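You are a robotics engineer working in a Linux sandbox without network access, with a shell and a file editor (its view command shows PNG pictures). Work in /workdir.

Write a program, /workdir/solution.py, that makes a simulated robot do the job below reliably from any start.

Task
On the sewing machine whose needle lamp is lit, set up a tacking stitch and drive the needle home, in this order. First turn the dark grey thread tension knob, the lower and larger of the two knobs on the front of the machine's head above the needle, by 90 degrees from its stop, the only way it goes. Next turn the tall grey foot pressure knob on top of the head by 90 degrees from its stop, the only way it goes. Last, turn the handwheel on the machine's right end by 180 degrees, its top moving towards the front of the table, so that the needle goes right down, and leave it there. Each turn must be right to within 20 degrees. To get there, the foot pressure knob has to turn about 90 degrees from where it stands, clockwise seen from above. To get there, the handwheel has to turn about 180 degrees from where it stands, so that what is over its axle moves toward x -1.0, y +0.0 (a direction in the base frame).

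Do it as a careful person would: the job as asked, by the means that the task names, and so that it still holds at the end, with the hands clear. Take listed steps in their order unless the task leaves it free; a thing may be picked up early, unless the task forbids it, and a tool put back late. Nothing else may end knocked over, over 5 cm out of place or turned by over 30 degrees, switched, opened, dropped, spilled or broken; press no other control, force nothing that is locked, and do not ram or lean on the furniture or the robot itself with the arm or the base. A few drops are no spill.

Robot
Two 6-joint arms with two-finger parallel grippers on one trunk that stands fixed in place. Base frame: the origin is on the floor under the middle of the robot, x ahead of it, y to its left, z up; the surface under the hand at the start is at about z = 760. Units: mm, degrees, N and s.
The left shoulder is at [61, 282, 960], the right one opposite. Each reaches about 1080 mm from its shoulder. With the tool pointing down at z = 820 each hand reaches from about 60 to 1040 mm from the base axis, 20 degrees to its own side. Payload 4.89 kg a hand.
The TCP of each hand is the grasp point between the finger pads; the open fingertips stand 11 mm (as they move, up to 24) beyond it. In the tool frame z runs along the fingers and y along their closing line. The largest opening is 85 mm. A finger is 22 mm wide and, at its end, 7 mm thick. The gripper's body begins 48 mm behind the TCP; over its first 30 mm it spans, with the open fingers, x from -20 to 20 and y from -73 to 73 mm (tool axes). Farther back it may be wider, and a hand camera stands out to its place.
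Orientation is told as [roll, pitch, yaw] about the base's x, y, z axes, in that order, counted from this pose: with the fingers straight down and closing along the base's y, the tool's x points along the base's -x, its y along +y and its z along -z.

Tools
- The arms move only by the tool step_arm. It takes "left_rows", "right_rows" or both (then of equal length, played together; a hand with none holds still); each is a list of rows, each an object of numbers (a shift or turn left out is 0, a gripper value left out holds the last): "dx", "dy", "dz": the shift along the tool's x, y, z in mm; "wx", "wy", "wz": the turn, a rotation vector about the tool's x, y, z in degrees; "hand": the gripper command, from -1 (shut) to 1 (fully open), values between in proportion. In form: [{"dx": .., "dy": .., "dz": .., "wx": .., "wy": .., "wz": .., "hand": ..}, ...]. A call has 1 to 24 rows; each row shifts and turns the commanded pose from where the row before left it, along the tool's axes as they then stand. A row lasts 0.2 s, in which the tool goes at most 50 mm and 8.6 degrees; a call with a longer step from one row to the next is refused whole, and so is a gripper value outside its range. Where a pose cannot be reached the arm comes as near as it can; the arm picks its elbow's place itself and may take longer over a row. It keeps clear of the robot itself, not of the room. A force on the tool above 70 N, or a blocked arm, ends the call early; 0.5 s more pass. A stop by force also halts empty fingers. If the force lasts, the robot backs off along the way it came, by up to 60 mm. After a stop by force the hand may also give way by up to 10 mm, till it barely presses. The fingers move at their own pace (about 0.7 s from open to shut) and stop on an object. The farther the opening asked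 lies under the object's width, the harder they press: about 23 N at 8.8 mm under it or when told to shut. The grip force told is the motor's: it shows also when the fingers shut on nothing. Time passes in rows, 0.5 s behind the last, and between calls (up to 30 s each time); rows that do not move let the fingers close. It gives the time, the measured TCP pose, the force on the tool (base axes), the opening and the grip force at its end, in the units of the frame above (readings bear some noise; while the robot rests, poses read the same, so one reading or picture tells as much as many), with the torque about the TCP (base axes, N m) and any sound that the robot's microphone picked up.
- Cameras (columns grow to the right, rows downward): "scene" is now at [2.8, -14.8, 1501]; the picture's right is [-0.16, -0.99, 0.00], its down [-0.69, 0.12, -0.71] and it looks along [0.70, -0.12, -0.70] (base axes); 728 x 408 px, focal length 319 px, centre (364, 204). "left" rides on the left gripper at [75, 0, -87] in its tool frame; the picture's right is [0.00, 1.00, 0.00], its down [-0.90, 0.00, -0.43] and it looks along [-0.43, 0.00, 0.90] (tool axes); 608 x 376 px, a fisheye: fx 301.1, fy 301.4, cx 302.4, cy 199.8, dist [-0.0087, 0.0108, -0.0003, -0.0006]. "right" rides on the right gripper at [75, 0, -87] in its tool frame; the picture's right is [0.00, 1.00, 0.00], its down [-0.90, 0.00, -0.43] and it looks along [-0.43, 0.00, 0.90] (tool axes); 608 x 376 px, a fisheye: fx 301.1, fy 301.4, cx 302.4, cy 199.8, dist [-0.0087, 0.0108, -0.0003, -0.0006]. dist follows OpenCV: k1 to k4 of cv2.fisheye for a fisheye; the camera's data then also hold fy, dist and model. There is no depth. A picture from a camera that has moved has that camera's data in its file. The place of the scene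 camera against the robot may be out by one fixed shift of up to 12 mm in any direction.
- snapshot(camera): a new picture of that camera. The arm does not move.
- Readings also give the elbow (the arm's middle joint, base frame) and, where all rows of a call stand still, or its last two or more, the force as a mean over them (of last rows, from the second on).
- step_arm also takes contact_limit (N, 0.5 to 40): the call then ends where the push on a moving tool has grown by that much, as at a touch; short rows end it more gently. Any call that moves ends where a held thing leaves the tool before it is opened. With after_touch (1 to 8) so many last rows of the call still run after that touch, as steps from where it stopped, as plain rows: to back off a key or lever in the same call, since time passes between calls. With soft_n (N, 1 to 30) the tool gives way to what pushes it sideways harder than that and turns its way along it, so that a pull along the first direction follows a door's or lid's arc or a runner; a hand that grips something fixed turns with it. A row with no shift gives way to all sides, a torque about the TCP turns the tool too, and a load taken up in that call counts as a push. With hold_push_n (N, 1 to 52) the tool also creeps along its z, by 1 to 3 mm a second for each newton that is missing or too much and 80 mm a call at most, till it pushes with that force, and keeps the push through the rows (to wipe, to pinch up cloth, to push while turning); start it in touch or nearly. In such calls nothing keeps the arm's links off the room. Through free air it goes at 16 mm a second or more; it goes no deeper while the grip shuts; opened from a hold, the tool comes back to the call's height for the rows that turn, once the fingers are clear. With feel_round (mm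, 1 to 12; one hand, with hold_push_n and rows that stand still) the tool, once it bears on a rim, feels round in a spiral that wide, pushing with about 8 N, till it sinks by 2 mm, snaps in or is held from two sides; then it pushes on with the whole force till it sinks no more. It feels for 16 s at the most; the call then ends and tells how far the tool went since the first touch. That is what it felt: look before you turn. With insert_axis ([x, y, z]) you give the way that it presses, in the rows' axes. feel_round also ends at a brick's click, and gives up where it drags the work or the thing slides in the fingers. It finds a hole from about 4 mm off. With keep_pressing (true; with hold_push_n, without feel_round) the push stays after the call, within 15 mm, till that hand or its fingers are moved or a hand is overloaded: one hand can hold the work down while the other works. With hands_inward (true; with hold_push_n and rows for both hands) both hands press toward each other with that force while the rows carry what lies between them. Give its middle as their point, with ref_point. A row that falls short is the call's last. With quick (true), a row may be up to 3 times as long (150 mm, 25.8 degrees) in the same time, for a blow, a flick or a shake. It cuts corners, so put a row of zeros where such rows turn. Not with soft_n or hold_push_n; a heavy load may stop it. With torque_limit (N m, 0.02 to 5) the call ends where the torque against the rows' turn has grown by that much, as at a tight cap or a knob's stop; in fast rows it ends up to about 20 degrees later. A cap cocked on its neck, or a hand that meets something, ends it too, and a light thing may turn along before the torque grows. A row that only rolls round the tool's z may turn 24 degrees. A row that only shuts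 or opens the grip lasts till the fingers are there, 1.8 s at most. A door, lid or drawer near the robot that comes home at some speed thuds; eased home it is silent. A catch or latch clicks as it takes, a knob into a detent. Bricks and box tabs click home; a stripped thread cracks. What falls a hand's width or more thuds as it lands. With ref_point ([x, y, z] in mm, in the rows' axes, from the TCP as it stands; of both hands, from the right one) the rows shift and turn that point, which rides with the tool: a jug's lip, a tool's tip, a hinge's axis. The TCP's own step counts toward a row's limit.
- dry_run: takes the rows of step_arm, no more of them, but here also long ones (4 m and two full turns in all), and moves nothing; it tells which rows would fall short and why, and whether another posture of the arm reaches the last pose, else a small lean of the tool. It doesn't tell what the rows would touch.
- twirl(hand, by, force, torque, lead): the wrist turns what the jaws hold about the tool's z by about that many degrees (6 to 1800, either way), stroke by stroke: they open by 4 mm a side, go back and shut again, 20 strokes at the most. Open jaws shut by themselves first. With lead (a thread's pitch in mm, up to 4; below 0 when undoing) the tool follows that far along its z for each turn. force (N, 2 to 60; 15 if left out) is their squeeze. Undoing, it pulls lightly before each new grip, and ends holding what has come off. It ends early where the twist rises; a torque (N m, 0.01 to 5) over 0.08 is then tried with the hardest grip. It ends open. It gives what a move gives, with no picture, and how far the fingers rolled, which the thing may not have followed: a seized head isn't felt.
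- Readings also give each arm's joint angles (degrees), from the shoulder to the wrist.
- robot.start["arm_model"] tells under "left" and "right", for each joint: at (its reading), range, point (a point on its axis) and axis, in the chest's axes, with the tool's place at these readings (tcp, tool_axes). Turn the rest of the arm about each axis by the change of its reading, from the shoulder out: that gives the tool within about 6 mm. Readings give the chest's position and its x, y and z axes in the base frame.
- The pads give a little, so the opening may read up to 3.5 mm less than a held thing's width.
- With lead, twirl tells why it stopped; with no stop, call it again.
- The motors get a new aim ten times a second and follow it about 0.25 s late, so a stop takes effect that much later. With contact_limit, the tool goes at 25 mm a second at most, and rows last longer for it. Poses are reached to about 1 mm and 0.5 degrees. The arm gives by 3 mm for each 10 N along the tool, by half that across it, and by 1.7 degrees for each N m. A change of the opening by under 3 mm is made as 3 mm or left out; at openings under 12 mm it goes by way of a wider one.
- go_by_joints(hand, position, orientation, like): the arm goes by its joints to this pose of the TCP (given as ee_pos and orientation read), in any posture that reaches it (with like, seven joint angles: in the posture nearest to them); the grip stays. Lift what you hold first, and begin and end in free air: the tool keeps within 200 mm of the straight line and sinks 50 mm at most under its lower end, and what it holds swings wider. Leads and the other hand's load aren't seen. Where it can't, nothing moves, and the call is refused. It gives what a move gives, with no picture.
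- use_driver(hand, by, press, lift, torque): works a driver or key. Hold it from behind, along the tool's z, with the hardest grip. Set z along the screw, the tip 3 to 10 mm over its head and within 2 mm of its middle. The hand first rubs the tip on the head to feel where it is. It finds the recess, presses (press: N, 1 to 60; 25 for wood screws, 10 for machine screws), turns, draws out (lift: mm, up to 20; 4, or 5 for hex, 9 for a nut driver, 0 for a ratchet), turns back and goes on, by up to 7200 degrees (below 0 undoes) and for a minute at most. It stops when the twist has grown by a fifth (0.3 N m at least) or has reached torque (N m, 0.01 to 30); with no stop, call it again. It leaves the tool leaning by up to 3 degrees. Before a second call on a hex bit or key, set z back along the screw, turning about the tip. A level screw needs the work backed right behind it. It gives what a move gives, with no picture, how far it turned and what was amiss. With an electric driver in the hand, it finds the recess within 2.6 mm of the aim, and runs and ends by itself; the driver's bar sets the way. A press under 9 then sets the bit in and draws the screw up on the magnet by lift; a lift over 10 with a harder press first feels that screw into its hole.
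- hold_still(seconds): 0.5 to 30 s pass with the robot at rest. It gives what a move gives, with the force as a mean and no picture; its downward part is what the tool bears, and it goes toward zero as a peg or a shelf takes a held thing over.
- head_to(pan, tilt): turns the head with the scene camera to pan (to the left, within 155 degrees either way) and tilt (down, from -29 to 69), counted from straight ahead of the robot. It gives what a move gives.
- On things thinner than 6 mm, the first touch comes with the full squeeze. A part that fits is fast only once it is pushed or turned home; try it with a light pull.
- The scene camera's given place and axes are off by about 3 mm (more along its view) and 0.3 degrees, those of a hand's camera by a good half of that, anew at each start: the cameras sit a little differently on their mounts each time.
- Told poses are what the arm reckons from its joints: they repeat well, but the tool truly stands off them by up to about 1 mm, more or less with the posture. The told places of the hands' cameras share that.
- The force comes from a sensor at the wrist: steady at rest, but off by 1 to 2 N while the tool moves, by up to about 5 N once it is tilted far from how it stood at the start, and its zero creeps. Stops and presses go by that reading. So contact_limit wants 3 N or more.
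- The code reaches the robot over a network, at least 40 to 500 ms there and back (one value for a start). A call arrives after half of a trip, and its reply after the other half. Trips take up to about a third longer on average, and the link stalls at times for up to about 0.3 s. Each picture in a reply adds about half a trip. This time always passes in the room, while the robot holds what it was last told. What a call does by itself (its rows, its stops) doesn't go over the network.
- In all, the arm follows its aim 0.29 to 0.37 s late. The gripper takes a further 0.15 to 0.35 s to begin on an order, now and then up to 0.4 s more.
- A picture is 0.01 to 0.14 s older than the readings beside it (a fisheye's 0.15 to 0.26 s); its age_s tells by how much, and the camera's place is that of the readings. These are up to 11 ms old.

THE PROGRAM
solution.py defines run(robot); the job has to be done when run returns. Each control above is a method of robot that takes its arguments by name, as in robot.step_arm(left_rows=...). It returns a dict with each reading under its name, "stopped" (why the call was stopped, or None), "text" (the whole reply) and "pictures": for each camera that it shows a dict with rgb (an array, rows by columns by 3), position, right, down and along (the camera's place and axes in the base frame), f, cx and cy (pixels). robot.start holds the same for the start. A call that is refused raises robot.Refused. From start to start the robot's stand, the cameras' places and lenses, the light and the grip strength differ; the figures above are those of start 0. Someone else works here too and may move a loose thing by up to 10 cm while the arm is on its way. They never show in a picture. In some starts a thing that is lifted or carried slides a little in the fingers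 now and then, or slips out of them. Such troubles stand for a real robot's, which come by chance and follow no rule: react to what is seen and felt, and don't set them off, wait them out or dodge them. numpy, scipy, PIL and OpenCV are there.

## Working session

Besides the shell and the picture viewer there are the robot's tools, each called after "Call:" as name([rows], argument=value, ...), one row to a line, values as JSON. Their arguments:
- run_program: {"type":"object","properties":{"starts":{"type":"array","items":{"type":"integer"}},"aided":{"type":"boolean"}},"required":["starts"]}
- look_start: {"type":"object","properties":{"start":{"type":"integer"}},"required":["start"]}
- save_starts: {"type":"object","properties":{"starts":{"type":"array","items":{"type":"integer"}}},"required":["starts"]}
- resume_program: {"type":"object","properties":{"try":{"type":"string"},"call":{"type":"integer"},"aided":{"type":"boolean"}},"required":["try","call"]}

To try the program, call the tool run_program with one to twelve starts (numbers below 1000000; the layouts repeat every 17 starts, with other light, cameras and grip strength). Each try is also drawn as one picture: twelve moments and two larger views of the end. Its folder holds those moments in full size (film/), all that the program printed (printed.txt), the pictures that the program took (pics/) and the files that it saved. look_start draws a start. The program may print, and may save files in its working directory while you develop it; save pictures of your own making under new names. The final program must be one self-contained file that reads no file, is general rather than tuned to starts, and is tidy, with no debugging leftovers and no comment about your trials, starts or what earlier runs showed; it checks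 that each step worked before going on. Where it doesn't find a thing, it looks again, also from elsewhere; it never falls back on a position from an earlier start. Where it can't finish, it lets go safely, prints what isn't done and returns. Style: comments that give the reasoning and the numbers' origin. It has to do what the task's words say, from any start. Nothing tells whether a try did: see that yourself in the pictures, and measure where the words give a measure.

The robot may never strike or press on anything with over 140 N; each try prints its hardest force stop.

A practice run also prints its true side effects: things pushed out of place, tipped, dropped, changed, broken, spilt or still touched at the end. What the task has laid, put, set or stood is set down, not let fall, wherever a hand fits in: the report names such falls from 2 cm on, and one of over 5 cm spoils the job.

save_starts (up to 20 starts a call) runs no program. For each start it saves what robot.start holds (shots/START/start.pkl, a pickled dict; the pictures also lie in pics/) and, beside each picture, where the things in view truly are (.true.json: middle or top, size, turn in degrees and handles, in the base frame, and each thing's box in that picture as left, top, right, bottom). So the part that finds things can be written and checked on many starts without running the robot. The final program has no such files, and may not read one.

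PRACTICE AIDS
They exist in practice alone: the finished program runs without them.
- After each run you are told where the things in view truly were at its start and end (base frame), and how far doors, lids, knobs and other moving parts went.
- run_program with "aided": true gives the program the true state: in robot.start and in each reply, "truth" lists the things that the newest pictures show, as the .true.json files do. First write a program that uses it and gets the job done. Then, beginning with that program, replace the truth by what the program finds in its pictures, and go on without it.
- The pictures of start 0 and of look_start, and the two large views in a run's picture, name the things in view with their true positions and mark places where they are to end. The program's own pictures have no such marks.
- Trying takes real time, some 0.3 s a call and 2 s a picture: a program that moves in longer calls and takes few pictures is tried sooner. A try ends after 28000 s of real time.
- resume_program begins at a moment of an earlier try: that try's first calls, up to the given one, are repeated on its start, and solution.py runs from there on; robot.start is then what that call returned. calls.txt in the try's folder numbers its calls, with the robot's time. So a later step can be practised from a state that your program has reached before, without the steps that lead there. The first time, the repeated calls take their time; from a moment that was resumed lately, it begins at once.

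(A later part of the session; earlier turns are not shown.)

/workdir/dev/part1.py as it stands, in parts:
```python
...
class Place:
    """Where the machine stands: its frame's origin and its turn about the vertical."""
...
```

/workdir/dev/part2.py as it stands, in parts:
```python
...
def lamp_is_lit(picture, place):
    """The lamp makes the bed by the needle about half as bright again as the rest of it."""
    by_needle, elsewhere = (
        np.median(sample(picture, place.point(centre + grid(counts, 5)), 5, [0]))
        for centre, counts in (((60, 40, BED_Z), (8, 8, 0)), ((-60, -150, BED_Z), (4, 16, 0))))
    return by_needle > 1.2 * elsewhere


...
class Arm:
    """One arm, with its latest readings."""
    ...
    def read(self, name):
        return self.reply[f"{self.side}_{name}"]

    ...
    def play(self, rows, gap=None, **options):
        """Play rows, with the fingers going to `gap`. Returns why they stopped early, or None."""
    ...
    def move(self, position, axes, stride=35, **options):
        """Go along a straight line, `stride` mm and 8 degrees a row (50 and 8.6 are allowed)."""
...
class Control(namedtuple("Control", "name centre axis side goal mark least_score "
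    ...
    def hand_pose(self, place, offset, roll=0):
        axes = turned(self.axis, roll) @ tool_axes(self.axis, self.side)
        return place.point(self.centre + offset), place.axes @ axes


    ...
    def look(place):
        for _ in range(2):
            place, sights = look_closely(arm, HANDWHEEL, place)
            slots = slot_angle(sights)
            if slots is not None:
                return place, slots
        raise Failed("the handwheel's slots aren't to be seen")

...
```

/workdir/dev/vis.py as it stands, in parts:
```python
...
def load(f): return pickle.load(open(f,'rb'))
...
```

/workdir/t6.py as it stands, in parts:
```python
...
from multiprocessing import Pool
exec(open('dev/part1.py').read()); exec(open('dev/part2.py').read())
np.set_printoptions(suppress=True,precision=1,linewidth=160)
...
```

Call:
save_starts(starts=[60,61,62,63,64,65,66,67,68,69,70,71,72,73,74,75,76,77,78,79])

```text
shots/60: start.pkl, pics/000_scene.true.json, pics/000_right.true.json, pics/000_left.true.json
shots/61: start.pkl, pics/000_scene.true.json, pics/000_right.true.json, pics/000_left.true.json
shots/62: start.pkl, pics/000_scene.true.json, pics/000_right.true.json, pics/000_left.true.json
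shots/63: start.pkl, pics/000_scene.true.json, pics/000_right.true.json, pics/000_left.true.json
shots/64: start.pkl, pics/000_scene.true.json, pics/000_right.true.json, pics/000_left.true.json
shots/65: start.pkl, pics/000_scene.true.json, pics/000_right.true.json, pics/000_left.true.json
shots/66: start.pkl, pics/000_scene.true.json, pics/000_right.true.json, pics/000_left.true.json
shots/67: start.pkl, pics/000_scene.true.json, pics/000_right.true.json, pics/000_left.true.json
shots/68: start.pkl, pics/000_scene.true.json, pics/000_right.true.json, pics/000_left.true.json
shots/69: start.pkl, pics/000_scene.true.json, pics/000_right.true.json, pics/000_left.true.json
shots/70: start.pkl, pics/000_scene.true.json, pics/000_right.true.json, pics/000_left.true.json
shots/71: start.pkl, pics/000_scene.true.json, pics/000_right.true.json, pics/000_left.true.json
shots/72: start.pkl, pics/000_scene.true.json, pics/000_right.true.json, pics/000_left.true.json
shots/73: start.pkl, pics/000_scene.true.json, pics/000_right.true.json, pics/000_left.true.json
shots/74: start.pkl, pics/000_scene.true.json, pics/000_right.true.json, pics/000_left.true.json
shots/75: start.pkl, pics/000_scene.true.json, pics/000_right.true.json, pics/000_left.true.json
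shots/76: start.pkl, pics/000_scene.true.json, pics/000_right.true.json, pics/000_left.true.json
shots/77: start.pkl, pics/000_scene.true.json, pics/000_right.true.json, pics/000_left.true.json
shots/78: start.pkl, pics/000_scene.true.json, pics/000_right.true.json, pics/000_left.true.json
shots/79: start.pkl, pics/000_scene.true.json, pics/000_right.true.json, pics/000_left.true.json
```

Call:
save_starts(starts=[80,81,82,83,84,85,86,87,88,89,90,91,92,93,94,95,96,97,98,99])

```text
shots/80: start.pkl, pics/000_scene.true.json, pics/000_right.true.json, pics/000_left.true.json
shots/81: start.pkl, pics/000_scene.true.json, pics/000_right.true.json, pics/000_left.true.json
shots/82: start.pkl, pics/000_scene.true.json, pics/000_right.true.json, pics/000_left.true.json
shots/83: start.pkl, pics/000_scene.true.json, pics/000_right.true.json, pics/000_left.true.json
shots/84: start.pkl, pics/000_scene.true.json, pics/000_right.true.json, pics/000_left.true.json
shots/85: start.pkl, pics/000_scene.true.json, pics/000_right.true.json, pics/000_left.true.json
shots/86: start.pkl, pics/000_scene.true.json, pics/000_right.true.json, pics/000_left.true.json
shots/87: start.pkl, pics/000_scene.true.json, pics/000_right.true.json, pics/000_left.true.json
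shots/88: start.pkl, pics/000_scene.true.json, pics/000_right.true.json, pics/000_left.true.json
shots/89: start.pkl, pics/000_scene.true.json, pics/000_right.true.json, pics/000_left.true.json
shots/90: start.pkl, pics/000_scene.true.json, pics/000_right.true.json, pics/000_left.true.json
shots/91: start.pkl, pics/000_scene.true.json, pics/000_right.true.json, pics/000_left.true.json
shots/92: start.pkl, pics/000_scene.true.json, pics/000_right.true.json, pics/000_left.true.json
shots/93: start.pkl, pics/000_scene.true.json, pics/000_right.true.json, pics/000_left.true.json
shots/94: start.pkl, pics/000_scene.true.json, pics/000_right.true.json, pics/000_left.true.json
shots/95: start.pkl, pics/000_scene.true.json, pics/000_right.true.json, pics/000_left.true.json
shots/96: start.pkl, pics/000_scene.true.json, pics/000_right.true.json, pics/000_left.true.json
shots/97: start.pkl, pics/000_scene.true.json, pics/000_right.true.json, pics/000_left.true.json
shots/98: start.pkl, pics/000_scene.true.json, pics/000_right.true.json, pics/000_left.true.json
shots/99: start.pkl, pics/000_scene.true.json, pics/000_right.true.json, pics/000_left.true.json
```

```bash
cd /workdir && time python t6.py $(seq 0 36) $(seq 40 99); python - <<'EOF'
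import pickle,numpy as np
np.set_printoptions(suppress=True,precision=0,linewidth=160)
L=[];R=[]
for i in list(range(37))+list(range(40,100)):
    s=pickle.load(open(f'/workdir/shots/{i}/start.pkl','rb'))
    L.append(s['left_ee_pos']+s['left_joint angles']);R.append(s['right_ee_pos']+s['right_joint angles'])
for A in (L,R): print(np.min(A,0),np.max(A,0)); print(np.unique(np.round(np.array(A)[:,:3]/10)*10,axis=0,return_counts=True))
EOF
```

```text
missed []
min [  0.     0.79   1.36 200.     1.4   -2.   548.  ]
max [ 99.     0.87   1.73 254.    21.2    0.   648.  ]
[[ 87.     0.83   1.36 254.     9.2    0.   648.  ]
 [ 23.     0.84   1.39 253.    12.4    0.   648.  ]
 [ 90.     0.83   1.41 254.     1.4    0.   648.  ]
 [ 45.     0.85   1.42 254.     5.8    0.   648.  ]]
[[ 61.     0.79   1.62 251.    10.9    0.   548.  ]
 [ 35.     0.79   1.57 245.     7.    -2.   548.  ]
 [ 33.     0.8    1.53 253.     3.6   -2.   648.  ]
 [ 52.     0.8    1.65 246.    14.9   -2.   548.  ]]
[ 318.  171. 1248.  -10.  -19.    0.   68.   54.   90.  -10.] [ 502.  352. 1361.   20.   -5.    0.   85.   74.   90.   20.]
(array([[ 320.,  210., 1310.],
       [ 320.,  220., 1320.],
       [ 320.,  220., 1350.],
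       [ 330.,  200., 1320.],
       [ 330.,  200., 1330.],
       [ 330.,  200., 1340.],
       [ 330.,  200., 1350.],
       [ 330.,  210., 1320.],
       [ 340.,  180., 1300.],
       [ 340.,  180., 1330.],
       [ 340.,  190., 1300.],
       [ 340.,  190., 1320.],
       [ 340.,  190., 1330.],
       [ 340.,  190., 1340.],
       [ 350.,  170., 1280.],
       [ 350.,  170., 1300.],
       [ 350.,  170., 1310.],
       [ 350.,  170., 1340.],
       [ 350.,  180., 1310.],
       [ 370.,  290., 1300.],
       [ 370.,  290., 1310.],
       [ 370.,  290., 1360.],
       [ 370.,  300., 1310.],
       [ 380.,  280., 1290.],
       [ 380.,  280., 1300.],
       [ 380.,  280., 1320.],
       [ 380.,  280., 1330.],
       [ 380.,  280., 1340.],
       [ 380.,  280., 1350.],
       [ 380.,  280., 1360.],
       [ 380.,  290., 1340.],
       [ 380.,  290., 1360.],
       [ 390.,  270., 1290.],
       [ 390.,  270., 1300.],
       [ 390.,  280., 1310.],
       [ 390.,  280., 1350.],
       [ 400.,  250., 1300.],
       [ 400.,  260., 1270.],
       [ 400.,  260., 1280.],
       [ 400.,  260., 1290.],
       [ 400.,  260., 1300.],
       [ 410.,  230., 1270.],
       [ 410.,  230., 1280.],
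       [ 410.,  230., 1290.],
       [ 410.,  240., 1270.],
       [ 410.,  240., 1280.],
       [ 410.,  240., 1290.],
       [ 420.,  210., 1250.],
       [ 420.,  210., 1280.],
       [ 420.,  220., 1250.],
       [ 420.,  220., 1280.],
       [ 420.,  230., 1280.],
       [ 430.,  210., 1250.],
       [ 440.,  350., 1280.],
       [ 450.,  330., 1270.],
       [ 450.,  330., 1280.],
       [ 450.,  340., 1270.],
       [ 450.,  340., 1280.],
       [ 460.,  310., 1270.],
       [ 460.,  320., 1250.],
       [ 460.,  330., 1250.],
       [ 470.,  310., 1250.],
       [ 480.,  280., 1250.],
       [ 480.,  290., 1250.],
       [ 490.,  270., 1250.],
       [ 490.,  280., 1250.],
       [ 500.,  330., 1250.]]), array([1, 1, 2, 1, 1, 3, 2, 1, 1, 2, 2, 1, 3, 2, 2, 2, 3, 1, 1, 1, 1, 1, 1, 2, 1, 2, 1, 1, 1, 1, 1, 1, 1, 1, 1, 1, 1, 1, 1, 1, 1, 1, 2, 1, 2, 1, 2, 2, 1, 1, 2,
       3, 1, 1, 1, 1, 1, 2, 1, 1, 1, 1, 2, 3, 1, 5, 1]))
[ 366. -161. 1248.   17.   -9.    0.   63.   62.   90.   17.] [ 449.  -51. 1325.   33.    2.    0.   83.   74.   90.   33.]
(array([[ 370., -130., 1290.],
       [ 370., -130., 1320.],
       [ 370., -120., 1250.],
       [ 370., -120., 1280.],
       [ 370., -120., 1290.],
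       [ 370., -120., 1300.],
       [ 370., -120., 1310.],
       [ 370., -120., 1320.],
       [ 370., -110., 1250.],
       [ 370., -110., 1280.],
       [ 370., -110., 1290.],
       [ 370., -110., 1300.],
       [ 370., -110., 1320.],
       [ 370., -100., 1250.],
       [ 370., -100., 1270.],
       [ 370., -100., 1300.],
       [ 380., -100., 1250.],
       [ 380., -100., 1300.],
       [ 380.,  -90., 1250.],
       [ 380.,  -90., 1270.],
       [ 380.,  -90., 1280.],
       [ 380.,  -90., 1290.],
       [ 380.,  -90., 1300.],
       [ 380.,  -90., 1310.],
       [ 380.,  -80., 1250.],
       [ 380.,  -80., 1280.],
       [ 380.,  -80., 1290.],
       [ 380.,  -70., 1250.],
       [ 380.,  -70., 1270.],
       [ 380.,  -70., 1280.],
       [ 380.,  -70., 1290.],
       [ 380.,  -70., 1300.],
       [ 380.,  -60., 1250.],
       [ 380.,  -60., 1270.],
       [ 380.,  -60., 1280.],
       [ 380.,  -60., 1290.],
       [ 380.,  -60., 1300.],
       [ 380.,  -60., 1310.],
       [ 380.,  -60., 1320.],
       [ 380.,  -50., 1250.],
       [ 380.,  -50., 1310.],
       [ 450., -160., 1250.],
       [ 450., -150., 1250.]]), array([1, 2, 1, 1, 2, 1, 2, 1, 5, 2, 1, 1, 2, 2, 1, 1, 3, 2, 8, 3, 3, 1, 4, 2, 9, 3, 4, 8, 1, 1, 1, 1, 4, 1, 1, 1, 1, 2, 1, 2, 1, 2, 1]))
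real	1m22.504s
user	1m9.966s
sys	0m12.494s
```

```bash
cd /workdir && python - <<'EOF'
s=open('dev/part2.py').read()
s=s.replace("return by_needle > 1.2 * elsewhere","return by_needle > 1.15 * elsewhere    # less is asked, as the lit patch may be burnt out")
open('dev/part2.py','w').write(s)
t=open('dev/part1.py').read()+s
t+='''

def find_machine(robot,left,right): return Place((655,258,845),0)
_roll=Arm.roll
_n=[0]
def _r(self,angle,stride,**o):
    _n[0]+=1
    if _n[0]==2:
        _roll(self,angle/2,stride,**o); self.play([{"dx":500}])
    return _roll(self,angle,stride,**o)
Arm.roll=_r
'''
open('solution.py','w').write(t)
EOF
```

```text
(no output)
```

Call:
resume_program(try="012_start9", call=1)

```text
start 9: the program ran to its end; ended at 95 s after 38 calls; force stops 0; side effects: none; picture: runs/017_start9/film.png
truly, at the start (base frame, mm): thread tension knob middle [656.0, 253.0, 845.0], turned to 0.0 degrees (shut 0.0, open 180.0); foot pressure knob middle [736.0, 288.0, 997.0], turned to 0.0 degrees (shut 0.0, open 180.0); handwheel middle [715.0, -142.0, 910.0], turned to 0.0 degrees (shut 0.0, open 360.0); pre-tension knob middle [661.0, 214.0, 948.0], turned to 90.0 degrees (shut 0.0, open 180.0); power switch middle [651.0, -58.0, 936.0], turned to 14.0 degrees (shut -14.0, open 14.0); sew button middle [651.0, 5.0, 936.0], slid to -0.0 (shut 0.0, open 3.0); bobbin winder latch middle [719.0, -31.0, 993.0], turned to 0.0 degrees (shut 0.0, open 26.0); winder spindle middle [715.0, 0.0, 985.0], turned to 0.0 degrees (shut 0.0, open 360.0)
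truly, at the end (base frame, mm): thread tension knob middle [656.0, 253.0, 845.0], turned to 89.8 degrees (shut 0.0, open 180.0); foot pressure knob middle [736.0, 288.0, 997.0], turned to 45.2 degrees (shut 0.0, open 180.0); handwheel middle [715.0, -142.0, 910.0], turned to 0.0 degrees (shut 0.0, open 360.0); pre-tension knob middle [661.0, 214.0, 948.0], turned to 90.0 degrees (shut 0.0, open 180.0); power switch middle [651.0, -58.0, 936.0], turned to 14.0 degrees (shut -14.0, open 14.0); bobbin winder latch middle [719.0, -31.0, 993.0], turned to 0.0 degrees (shut 0.0, open 26.0); winder spindle middle [715.0, 0.0, 985.0], turned to 0.0 degrees (shut 0.0, open 360.0); sew button middle [651.0, 5.0, 936.0], slid to -0.0 (shut 0.0, open 3.0); feather trim middle [638.0, -320.0, 761.0], its own corners [[620.0, -191.0, 761.0], [620.0, -449.0, 761.0], [650.0, -451.0, 761.0], [650.0, -189.0, 761.0]], 100% lying open; thread cone middle [940.0, -115.0, 1077.0], turned -90.0 degrees; stitch length dial middle [653.0, -30.0, 858.0], turned to 0.0 degrees (shut -90.0, open 90.0); reverse lever middle [631.0, -50.0, 816.0], turned to -0.0 degrees (shut 0.0, open 24.0); bobbin tray middle [810.0, -220.0, 767.0], turned -90.0 degrees; feather trim middle [631.0, 281.0, 762.0], its own corners [[506.0, 266.0, 761.0], [751.0, 269.0, 763.0], [747.0, 298.0, 762.0], [508.0, 296.0, 761.0]], 100% lying open; lint brush middle [830.0, -393.0, 765.0], turned -82.0 degrees
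truly, parts that move: thread tension knob turns from 0 (shut) to 180 (open) degrees: 0 at the start, 0 to 89.8 on the way, 89.8 at the end; foot pressure knob turns from 0 (shut) to 180 (open) degrees: 0 at the start, 0 to 45.2 on the way, 45.2 at the end; handwheel turns from 0 (shut) to 360 (open) degrees: 0 at the start, 0 to 0 on the way, 0 at the end; pre-tension knob turns from 0 (shut) to 180 (open) degrees: 90 at the start, 90 to 90 on the way, 90 at the end; power switch turns from -14 (shut) to 14 (open) degrees: 14 at the start, 14 to 14 on the way, 14 at the end; sew button slides from 0 (shut) to 3 (open) mm: -0 at the start, -0 to -0 on the way, -0 at the end; bobbin winder latch turns from 0 (shut) to 26 (open) degrees: 0 at the start, 0 to 0 on the way, 0 at the end; winder spindle turns from 0 (shut) to 360 (open) degrees: 0 at the start, 0 to 0 on the way, 0 at the end
The thread tension knob is turned by 87 degrees.
Stopped: row 1 steps farther than a row can; nothing moved.
Not done: foot pressure knob, handwheel
```

```bash
cd /workdir && cat dev/part1.py dev/part2.py > solution.py && awk 'length>100{print FILENAME": "FNR}' solution.py; python -m pyflakes solution.py 2>&1 | head; wc -l solution.py; sed -n 325,560p solution.py
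```

```text
python3.13: No module named pyflakes
648 solution.py

    def move(self, position, axes, stride=35, **options):
        """Go along a straight line, `stride` mm and 8 degrees a row (50 and 8.6 are allowed)."""
        here, now = self.pose()
        shift = position - here
        turn = Rotation.from_matrix(now.T @ axes).as_rotvec(degrees=True)
        count = int(max(np.linalg.norm(shift) / stride, np.linalg.norm(turn) / 8)) + 1
        rows = []
        for _ in range(count):
            values = np.concatenate([now.T @ shift, turn]) / count
            rows.append(dict(zip(("dx", "dy", "dz", "wx", "wy", "wz"), values.tolist())))
            now = now @ turned(turn, 1 / count)
        return self.play(rows, **options)

    def is_at(self, position, axes):
        """Poses are reached to about 1 mm and 0.5 degrees; a few times that is allowed."""
        here, now = self.pose()
        askew = np.degrees(Rotation.from_matrix(now.T @ axes).magnitude())
        return np.linalg.norm(position - here) < 3 and askew < 2

    def travel(self, position, axes, **options):
        """Move through free air, and make sure of having arrived."""
        for _ in range(3):
            stopped = self.move(position, axes, **options)
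            if stopped:
                raise Failed(f"the {self.side} arm was held up ({stopped})")
            if self.is_at(position, axes):
                return
        raise Failed(f"the {self.side} arm can't reach {np.round(position)}")

    def wrist_is_like(self, posture):
        """Whether the wrist is bent to the same side as in this posture."""
        return self.read("joint angles")[5] * posture[5] > 0

    def change_posture(self, position, axes, posture):
        """Go by the joints to a pose high over the table, or higher if that is refused."""
        with warnings.catch_warnings():
            warnings.simplefilter("ignore")    # at a pitch of 90 any of the equal triples will do
            angles = Rotation.from_matrix(axes @ HAND_DOWN).as_euler("xyz", degrees=True)
        for higher in (0, 40, 80):
            try:
                self.reply = self.robot.go_by_joints(
                    hand=self.side, position=(position + higher * Z).tolist(),
                    orientation=angles.tolist(), like=list(posture))
            except self.robot.Refused:
                continue
            if self.reply["stopped"]:
                raise Failed(f"the {self.side} arm was held up ({self.reply['stopped']})")
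            if self.wrist_is_like(posture):
                return
        raise Failed(f"the {self.side} arm can't take the posture that it needs")

    def roll(self, angle, stride, **options):
        """Turn about the fingers' direction. Returns how far the hand went, and why it stopped."""
        before = self.pose()[1]
        count = int(abs(angle) / stride) + 1
        stopped = self.play([{"wz": float(angle / count)}] * count, **options)
        return Rotation.from_matrix(before.T @ self.pose()[1]).as_rotvec(degrees=True)[2], stopped

    def draw_back(self):
        """Take the fingers straight back, twice as far as they reach over any control."""
        position, axes = self.pose()
        clear = position - 35 * axes[:, 2]
        # The robot may take the end of a push for the loss of a load, and stop once.
        if self.move(clear, axes, stride=8):
            self.travel(clear, axes, stride=8)


# --------------------------------------------------------------- the controls

class Control(namedtuple("Control", "name centre axis side goal mark least_score "
                                    "gap view wait posture")):
    """A thing to turn. Directions and points are in the machine's frame.

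    axis: the way the fingers point at it; turns count clockwise, looking along it.
    side: where the hand's camera is at a roll of 0.
    goal: the turn asked for.
    mark, least_score: what it is found by, and about two thirds of a true match's score.
    gap: the fingers' opening on the way to it.
    view: where the hand looks from, from its centre; the fingertips stay 30 mm off or more.
    wait: where the hand waits, from its centre, high enough for the arm to swing about.
    posture: joint angles near to those that the arm should have there.
    """

    def hand_pose(self, place, offset, roll=0):
        axes = turned(self.axis, roll) @ tool_axes(self.axis, self.side)
        return place.point(self.centre + offset), place.axes @ axes


# This knob is only 85 mm over the table, and the wrist's joints lie 100 mm over or under
# a level hand: the posture (sixth joint below 0) is the one that has them over it.
# For both knobs the fingers open to 10 mm on each side.
TENSION_KNOB = Control(
    name="thread tension knob", centre=TENSION, axis=X, side=Z, goal=90,
    mark=TENSION_FACE, least_score=0.5, gap=44, view=(-50, 0, 15),
    wait=(-170, -20, 300), posture=(10, -10, 0, 105, 0, -100, 0))
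# This knob's own top is blank, so it is found by the plugs beside its foot.
FOOT_KNOB = Control(
    name="foot pressure knob", centre=FOOT, axis=-Z, side=-X, goal=90,
    mark=TOP_PLUGS, least_score=0.56, gap=38, view=(-30, -15, 55),
    wait=(-220, 0, 150), posture=(0, -10, 0, 95, 85, 90, 0))
# Seen from the machine's right end, the top goes to the front anticlockwise.
HANDWHEEL = Control(
    name="handwheel", centre=WHEEL, axis=Y, side=Z, goal=-180,
    mark=WHEEL_FACE, least_score=0.38, gap=MAX_GAP, view=(0, -60, 0),
    wait=(-100, -150, 220), posture=(-25, 20, 0, 90, 20, 25, 0))

TOLERANCE = 20     # what the task allows
GOOD_ENOUGH = 6    # a turn further off than this is corrected, to keep well inside that


def find_machine(robot, left, right):
    """Find the lit machine with the head's camera, looking round if it doesn't show at once."""
    place = spot_machine(robot.start["pictures"]["scene"])
    if place:
        return place
    for arm, outwards in ((left, 1), (right, -1)):    # the hands may be hiding it
        position, axes = arm.pose()
        arm.move(np.array([350, outwards * 450, position[2]]), axes)
    for pan, tilt in ((10, 40), (-20, 40), (40, 40), (10, 55)):
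        robot.head_to(pan=pan, tilt=tilt)
        place = spot_machine(robot.snapshot(camera="scene")["pictures"]["scene"])
        if place:
            return place
    raise Failed("no sewing machine with a lit needle lamp is to be seen")


def survey(arm, place):
    """Fix the machine's place to a few mm and a degree with the left hand's camera."""
    # From before and above the machine, two pictures show marks 250 mm apart, which
    # gives its turn. The second pair of stands is for when the first isn't clear.
    axes = place.axes @ tool_axes(turned(Y, 25) @ X, Z)
    for stands in (((-130, -190, 150), (-130, -30, 150)), ((-150, -160, 200), (-150, 10, 200))):
        pictures = []
        for stand in stands:
            arm.travel(place.point(stand), axes)
            pictures.append(arm.picture())
        score, found = fit(pictures, [COUNTER, NAME_PLATE, TOP_PLUGS], place,
                           (40, 3, range(-6, 7, 3)), (4, 1, np.arange(-2, 2.1, 0.5)))
        if score > 0.55:    # two thirds of a true match's score
            return found
    raise Failed("the hand's camera doesn't find the machine where the head's camera saw it")


def look_closely(arm, control, place):
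    """Find a control from close by. Returns the machine's place by it, and the sights.

    The hand looks twice, rolled by nearly half a turn in between: that gives depth,
    and the error of the camera's mount cancels across the line of the fingers.
    """
    for farther, reach in ((0, 10), (30, 25), (0, 10), (15, 10)):
        sights = []
        for roll in np.sign(control.goal) * np.array([85, -85]):
            offset = control.view - farther * control.axis
            arm.travel(*control.hand_pose(place, offset, roll), gap=control.gap)
            sights.append(sight(arm.picture(), control.mark, place, reach))
        if min(seen.score for seen in sights) > control.least_score:
            expected, place = place, crossing(sights, control.mark)
            # A find near the edge of the search is to be confirmed by another look.
            if np.linalg.norm(place.point(control.centre) - expected.point(control.centre)) < 8:
                return place, sights
    raise Failed(f"the {control.name} isn't to be seen")


def twist_knob(arm, knob, place, angle, width, depth):
    """Grip a knob of this width so deep, turn it by `angle` and let go.

    Returns how far the hand turned with the knob in its grip, and whether it met a stop.
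    """
    def holds():
        return abs(arm.read("finger_gap") - width) < 4    # the pads give by up to 3.5

    roll = -angle / 2    # an even swing keeps the camera on its free side
    grip = (depth - FINGERTIPS) * knob.axis
    arm.travel(*knob.hand_pose(place, grip - 25 * knob.axis, roll), gap=knob.gap)
    try:
        if arm.move(*knob.hand_pose(place, grip, roll), stride=4, contact_limit=6):
            return 0, False    # a finger touched something: another look is needed
        arm.play([{}], gap=0)
        if not holds():
            return 0, False
        # A free knob takes about 0.03 N m. The limit is too low to force its stop,
        # and lower than the pads hold (20 N on each side, 8 mm from the axis or more).
        went, stopped = arm.roll(angle, 4, torque_limit=0.15)
        if not holds():
            raise Failed(f"the {knob.name} slipped from the fingers")
        return went, bool(stopped)
    finally:
        arm.play([{}], gap=knob.gap)
        arm.draw_back()


def set_tension(arm, place):
    """Turn the tension knob from its stop. Returns the turn, as its pointer shows it."""
    knob = TENSION_KNOB
    place, sights = look_closely(arm, knob, place)
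    at_stop = pointer_angle(sights)
    goal, gone = knob.goal, 0
    for _ in range(4):
        # The knob is 15 mm long: the fingertips stay 3 mm off the discs behind it.
        went, blocked = twist_knob(arm, knob, place, goal - gone, width=23, depth=12)
        place, sights = look_closely(arm, knob, place)
        pointer = pointer_angle(sights)
        # Where the pointer doesn't show, there is the hand's own turn to go by.
        gone = gone + went if None in (pointer, at_stop) else wrapped(pointer - at_stop)
        if abs(goal - gone) < GOOD_ENOUGH:
            break
        if blocked and abs(gone) < GOOD_ENOUGH:    # that was towards the stop
            goal = -goal
    return gone * np.sign(goal)


def set_foot_pressure(arm, place):
    """Turn the foot pressure knob. It bears no pointer, so the turn is the gripping hand's."""
    knob = FOOT_KNOB
    gone = 0
    for _ in range(4):
        place, _ = look_closely(arm, knob, place)
        # The pads cover the whole of the knob's cap, which sits on a thinner stem.
        went, _ = twist_knob(arm, knob, place, knob.goal - gone, width=17, depth=16)
        gone += went
        if abs(knob.goal - gone) < GOOD_ENOUGH:
            break
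    return gone


def drag_wheel(arm, place, push, gone, at_top):
    """Press the shut fingertips on the wheel's face and carry them round its axle.

    The wheel is a cone, from 83 to 98 mm across, which jaws of 85 mm can't hold.
    Returns the wheel's turn, counted on from `gone`; `at_top` is the slots' first angle.
    """
    wheel = HANDWHEEL
    lever = 29    # as far out as the fingertips, 14 by 22 mm, lie wholly on the face
    roll = (gone - wheel.goal) / 2    # an even swing keeps the camera off the table
    centre, axes = wheel.hand_pose(place, -FINGERTIPS * wheel.axis, roll)
```

```bash
cd /workdir && python - <<'EOF'
s=open('dev/part2.py').read()
s=s.replace("the fingertips stay 30 mm off or more.","the fingertips stay some 30 mm off.")
s=s.replace("""        if arm.move(*knob.hand_pose(place, grip, roll), stride=4, contact_limit=6):
            return 0, False    # a finger touched something: another look is needed
""","""        # The way in should be free: 6 N, well over the sensor's error, is a finger's
        # touch, and calls for another look.
        if arm.move(*knob.hand_pose(place, grip, roll), stride=4, contact_limit=6):
            return 0, False
""")
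s=s.replace("""        # A free knob takes about 0.03 N m. The limit is too low to force its stop,
        # and lower than the pads hold (20 N on each side, 8 mm from the axis or more).
""","""        # A free knob takes about 0.03 N m. The limit is too low to force its stop,
        # and lower than the pads hold (20 N on each side, 8 mm from the axis or more).
        # Short rows let it take effect soon.
""")
open('dev/part2.py','w').write(s)
EOF
cat dev/part1.py dev/part2.py > solution.py && python -c "import ast;ast.parse(open('solution.py').read())" && md5sum solution.py
```

```text
47d609114809871cc0746e8beae97a3c  solution.py
```

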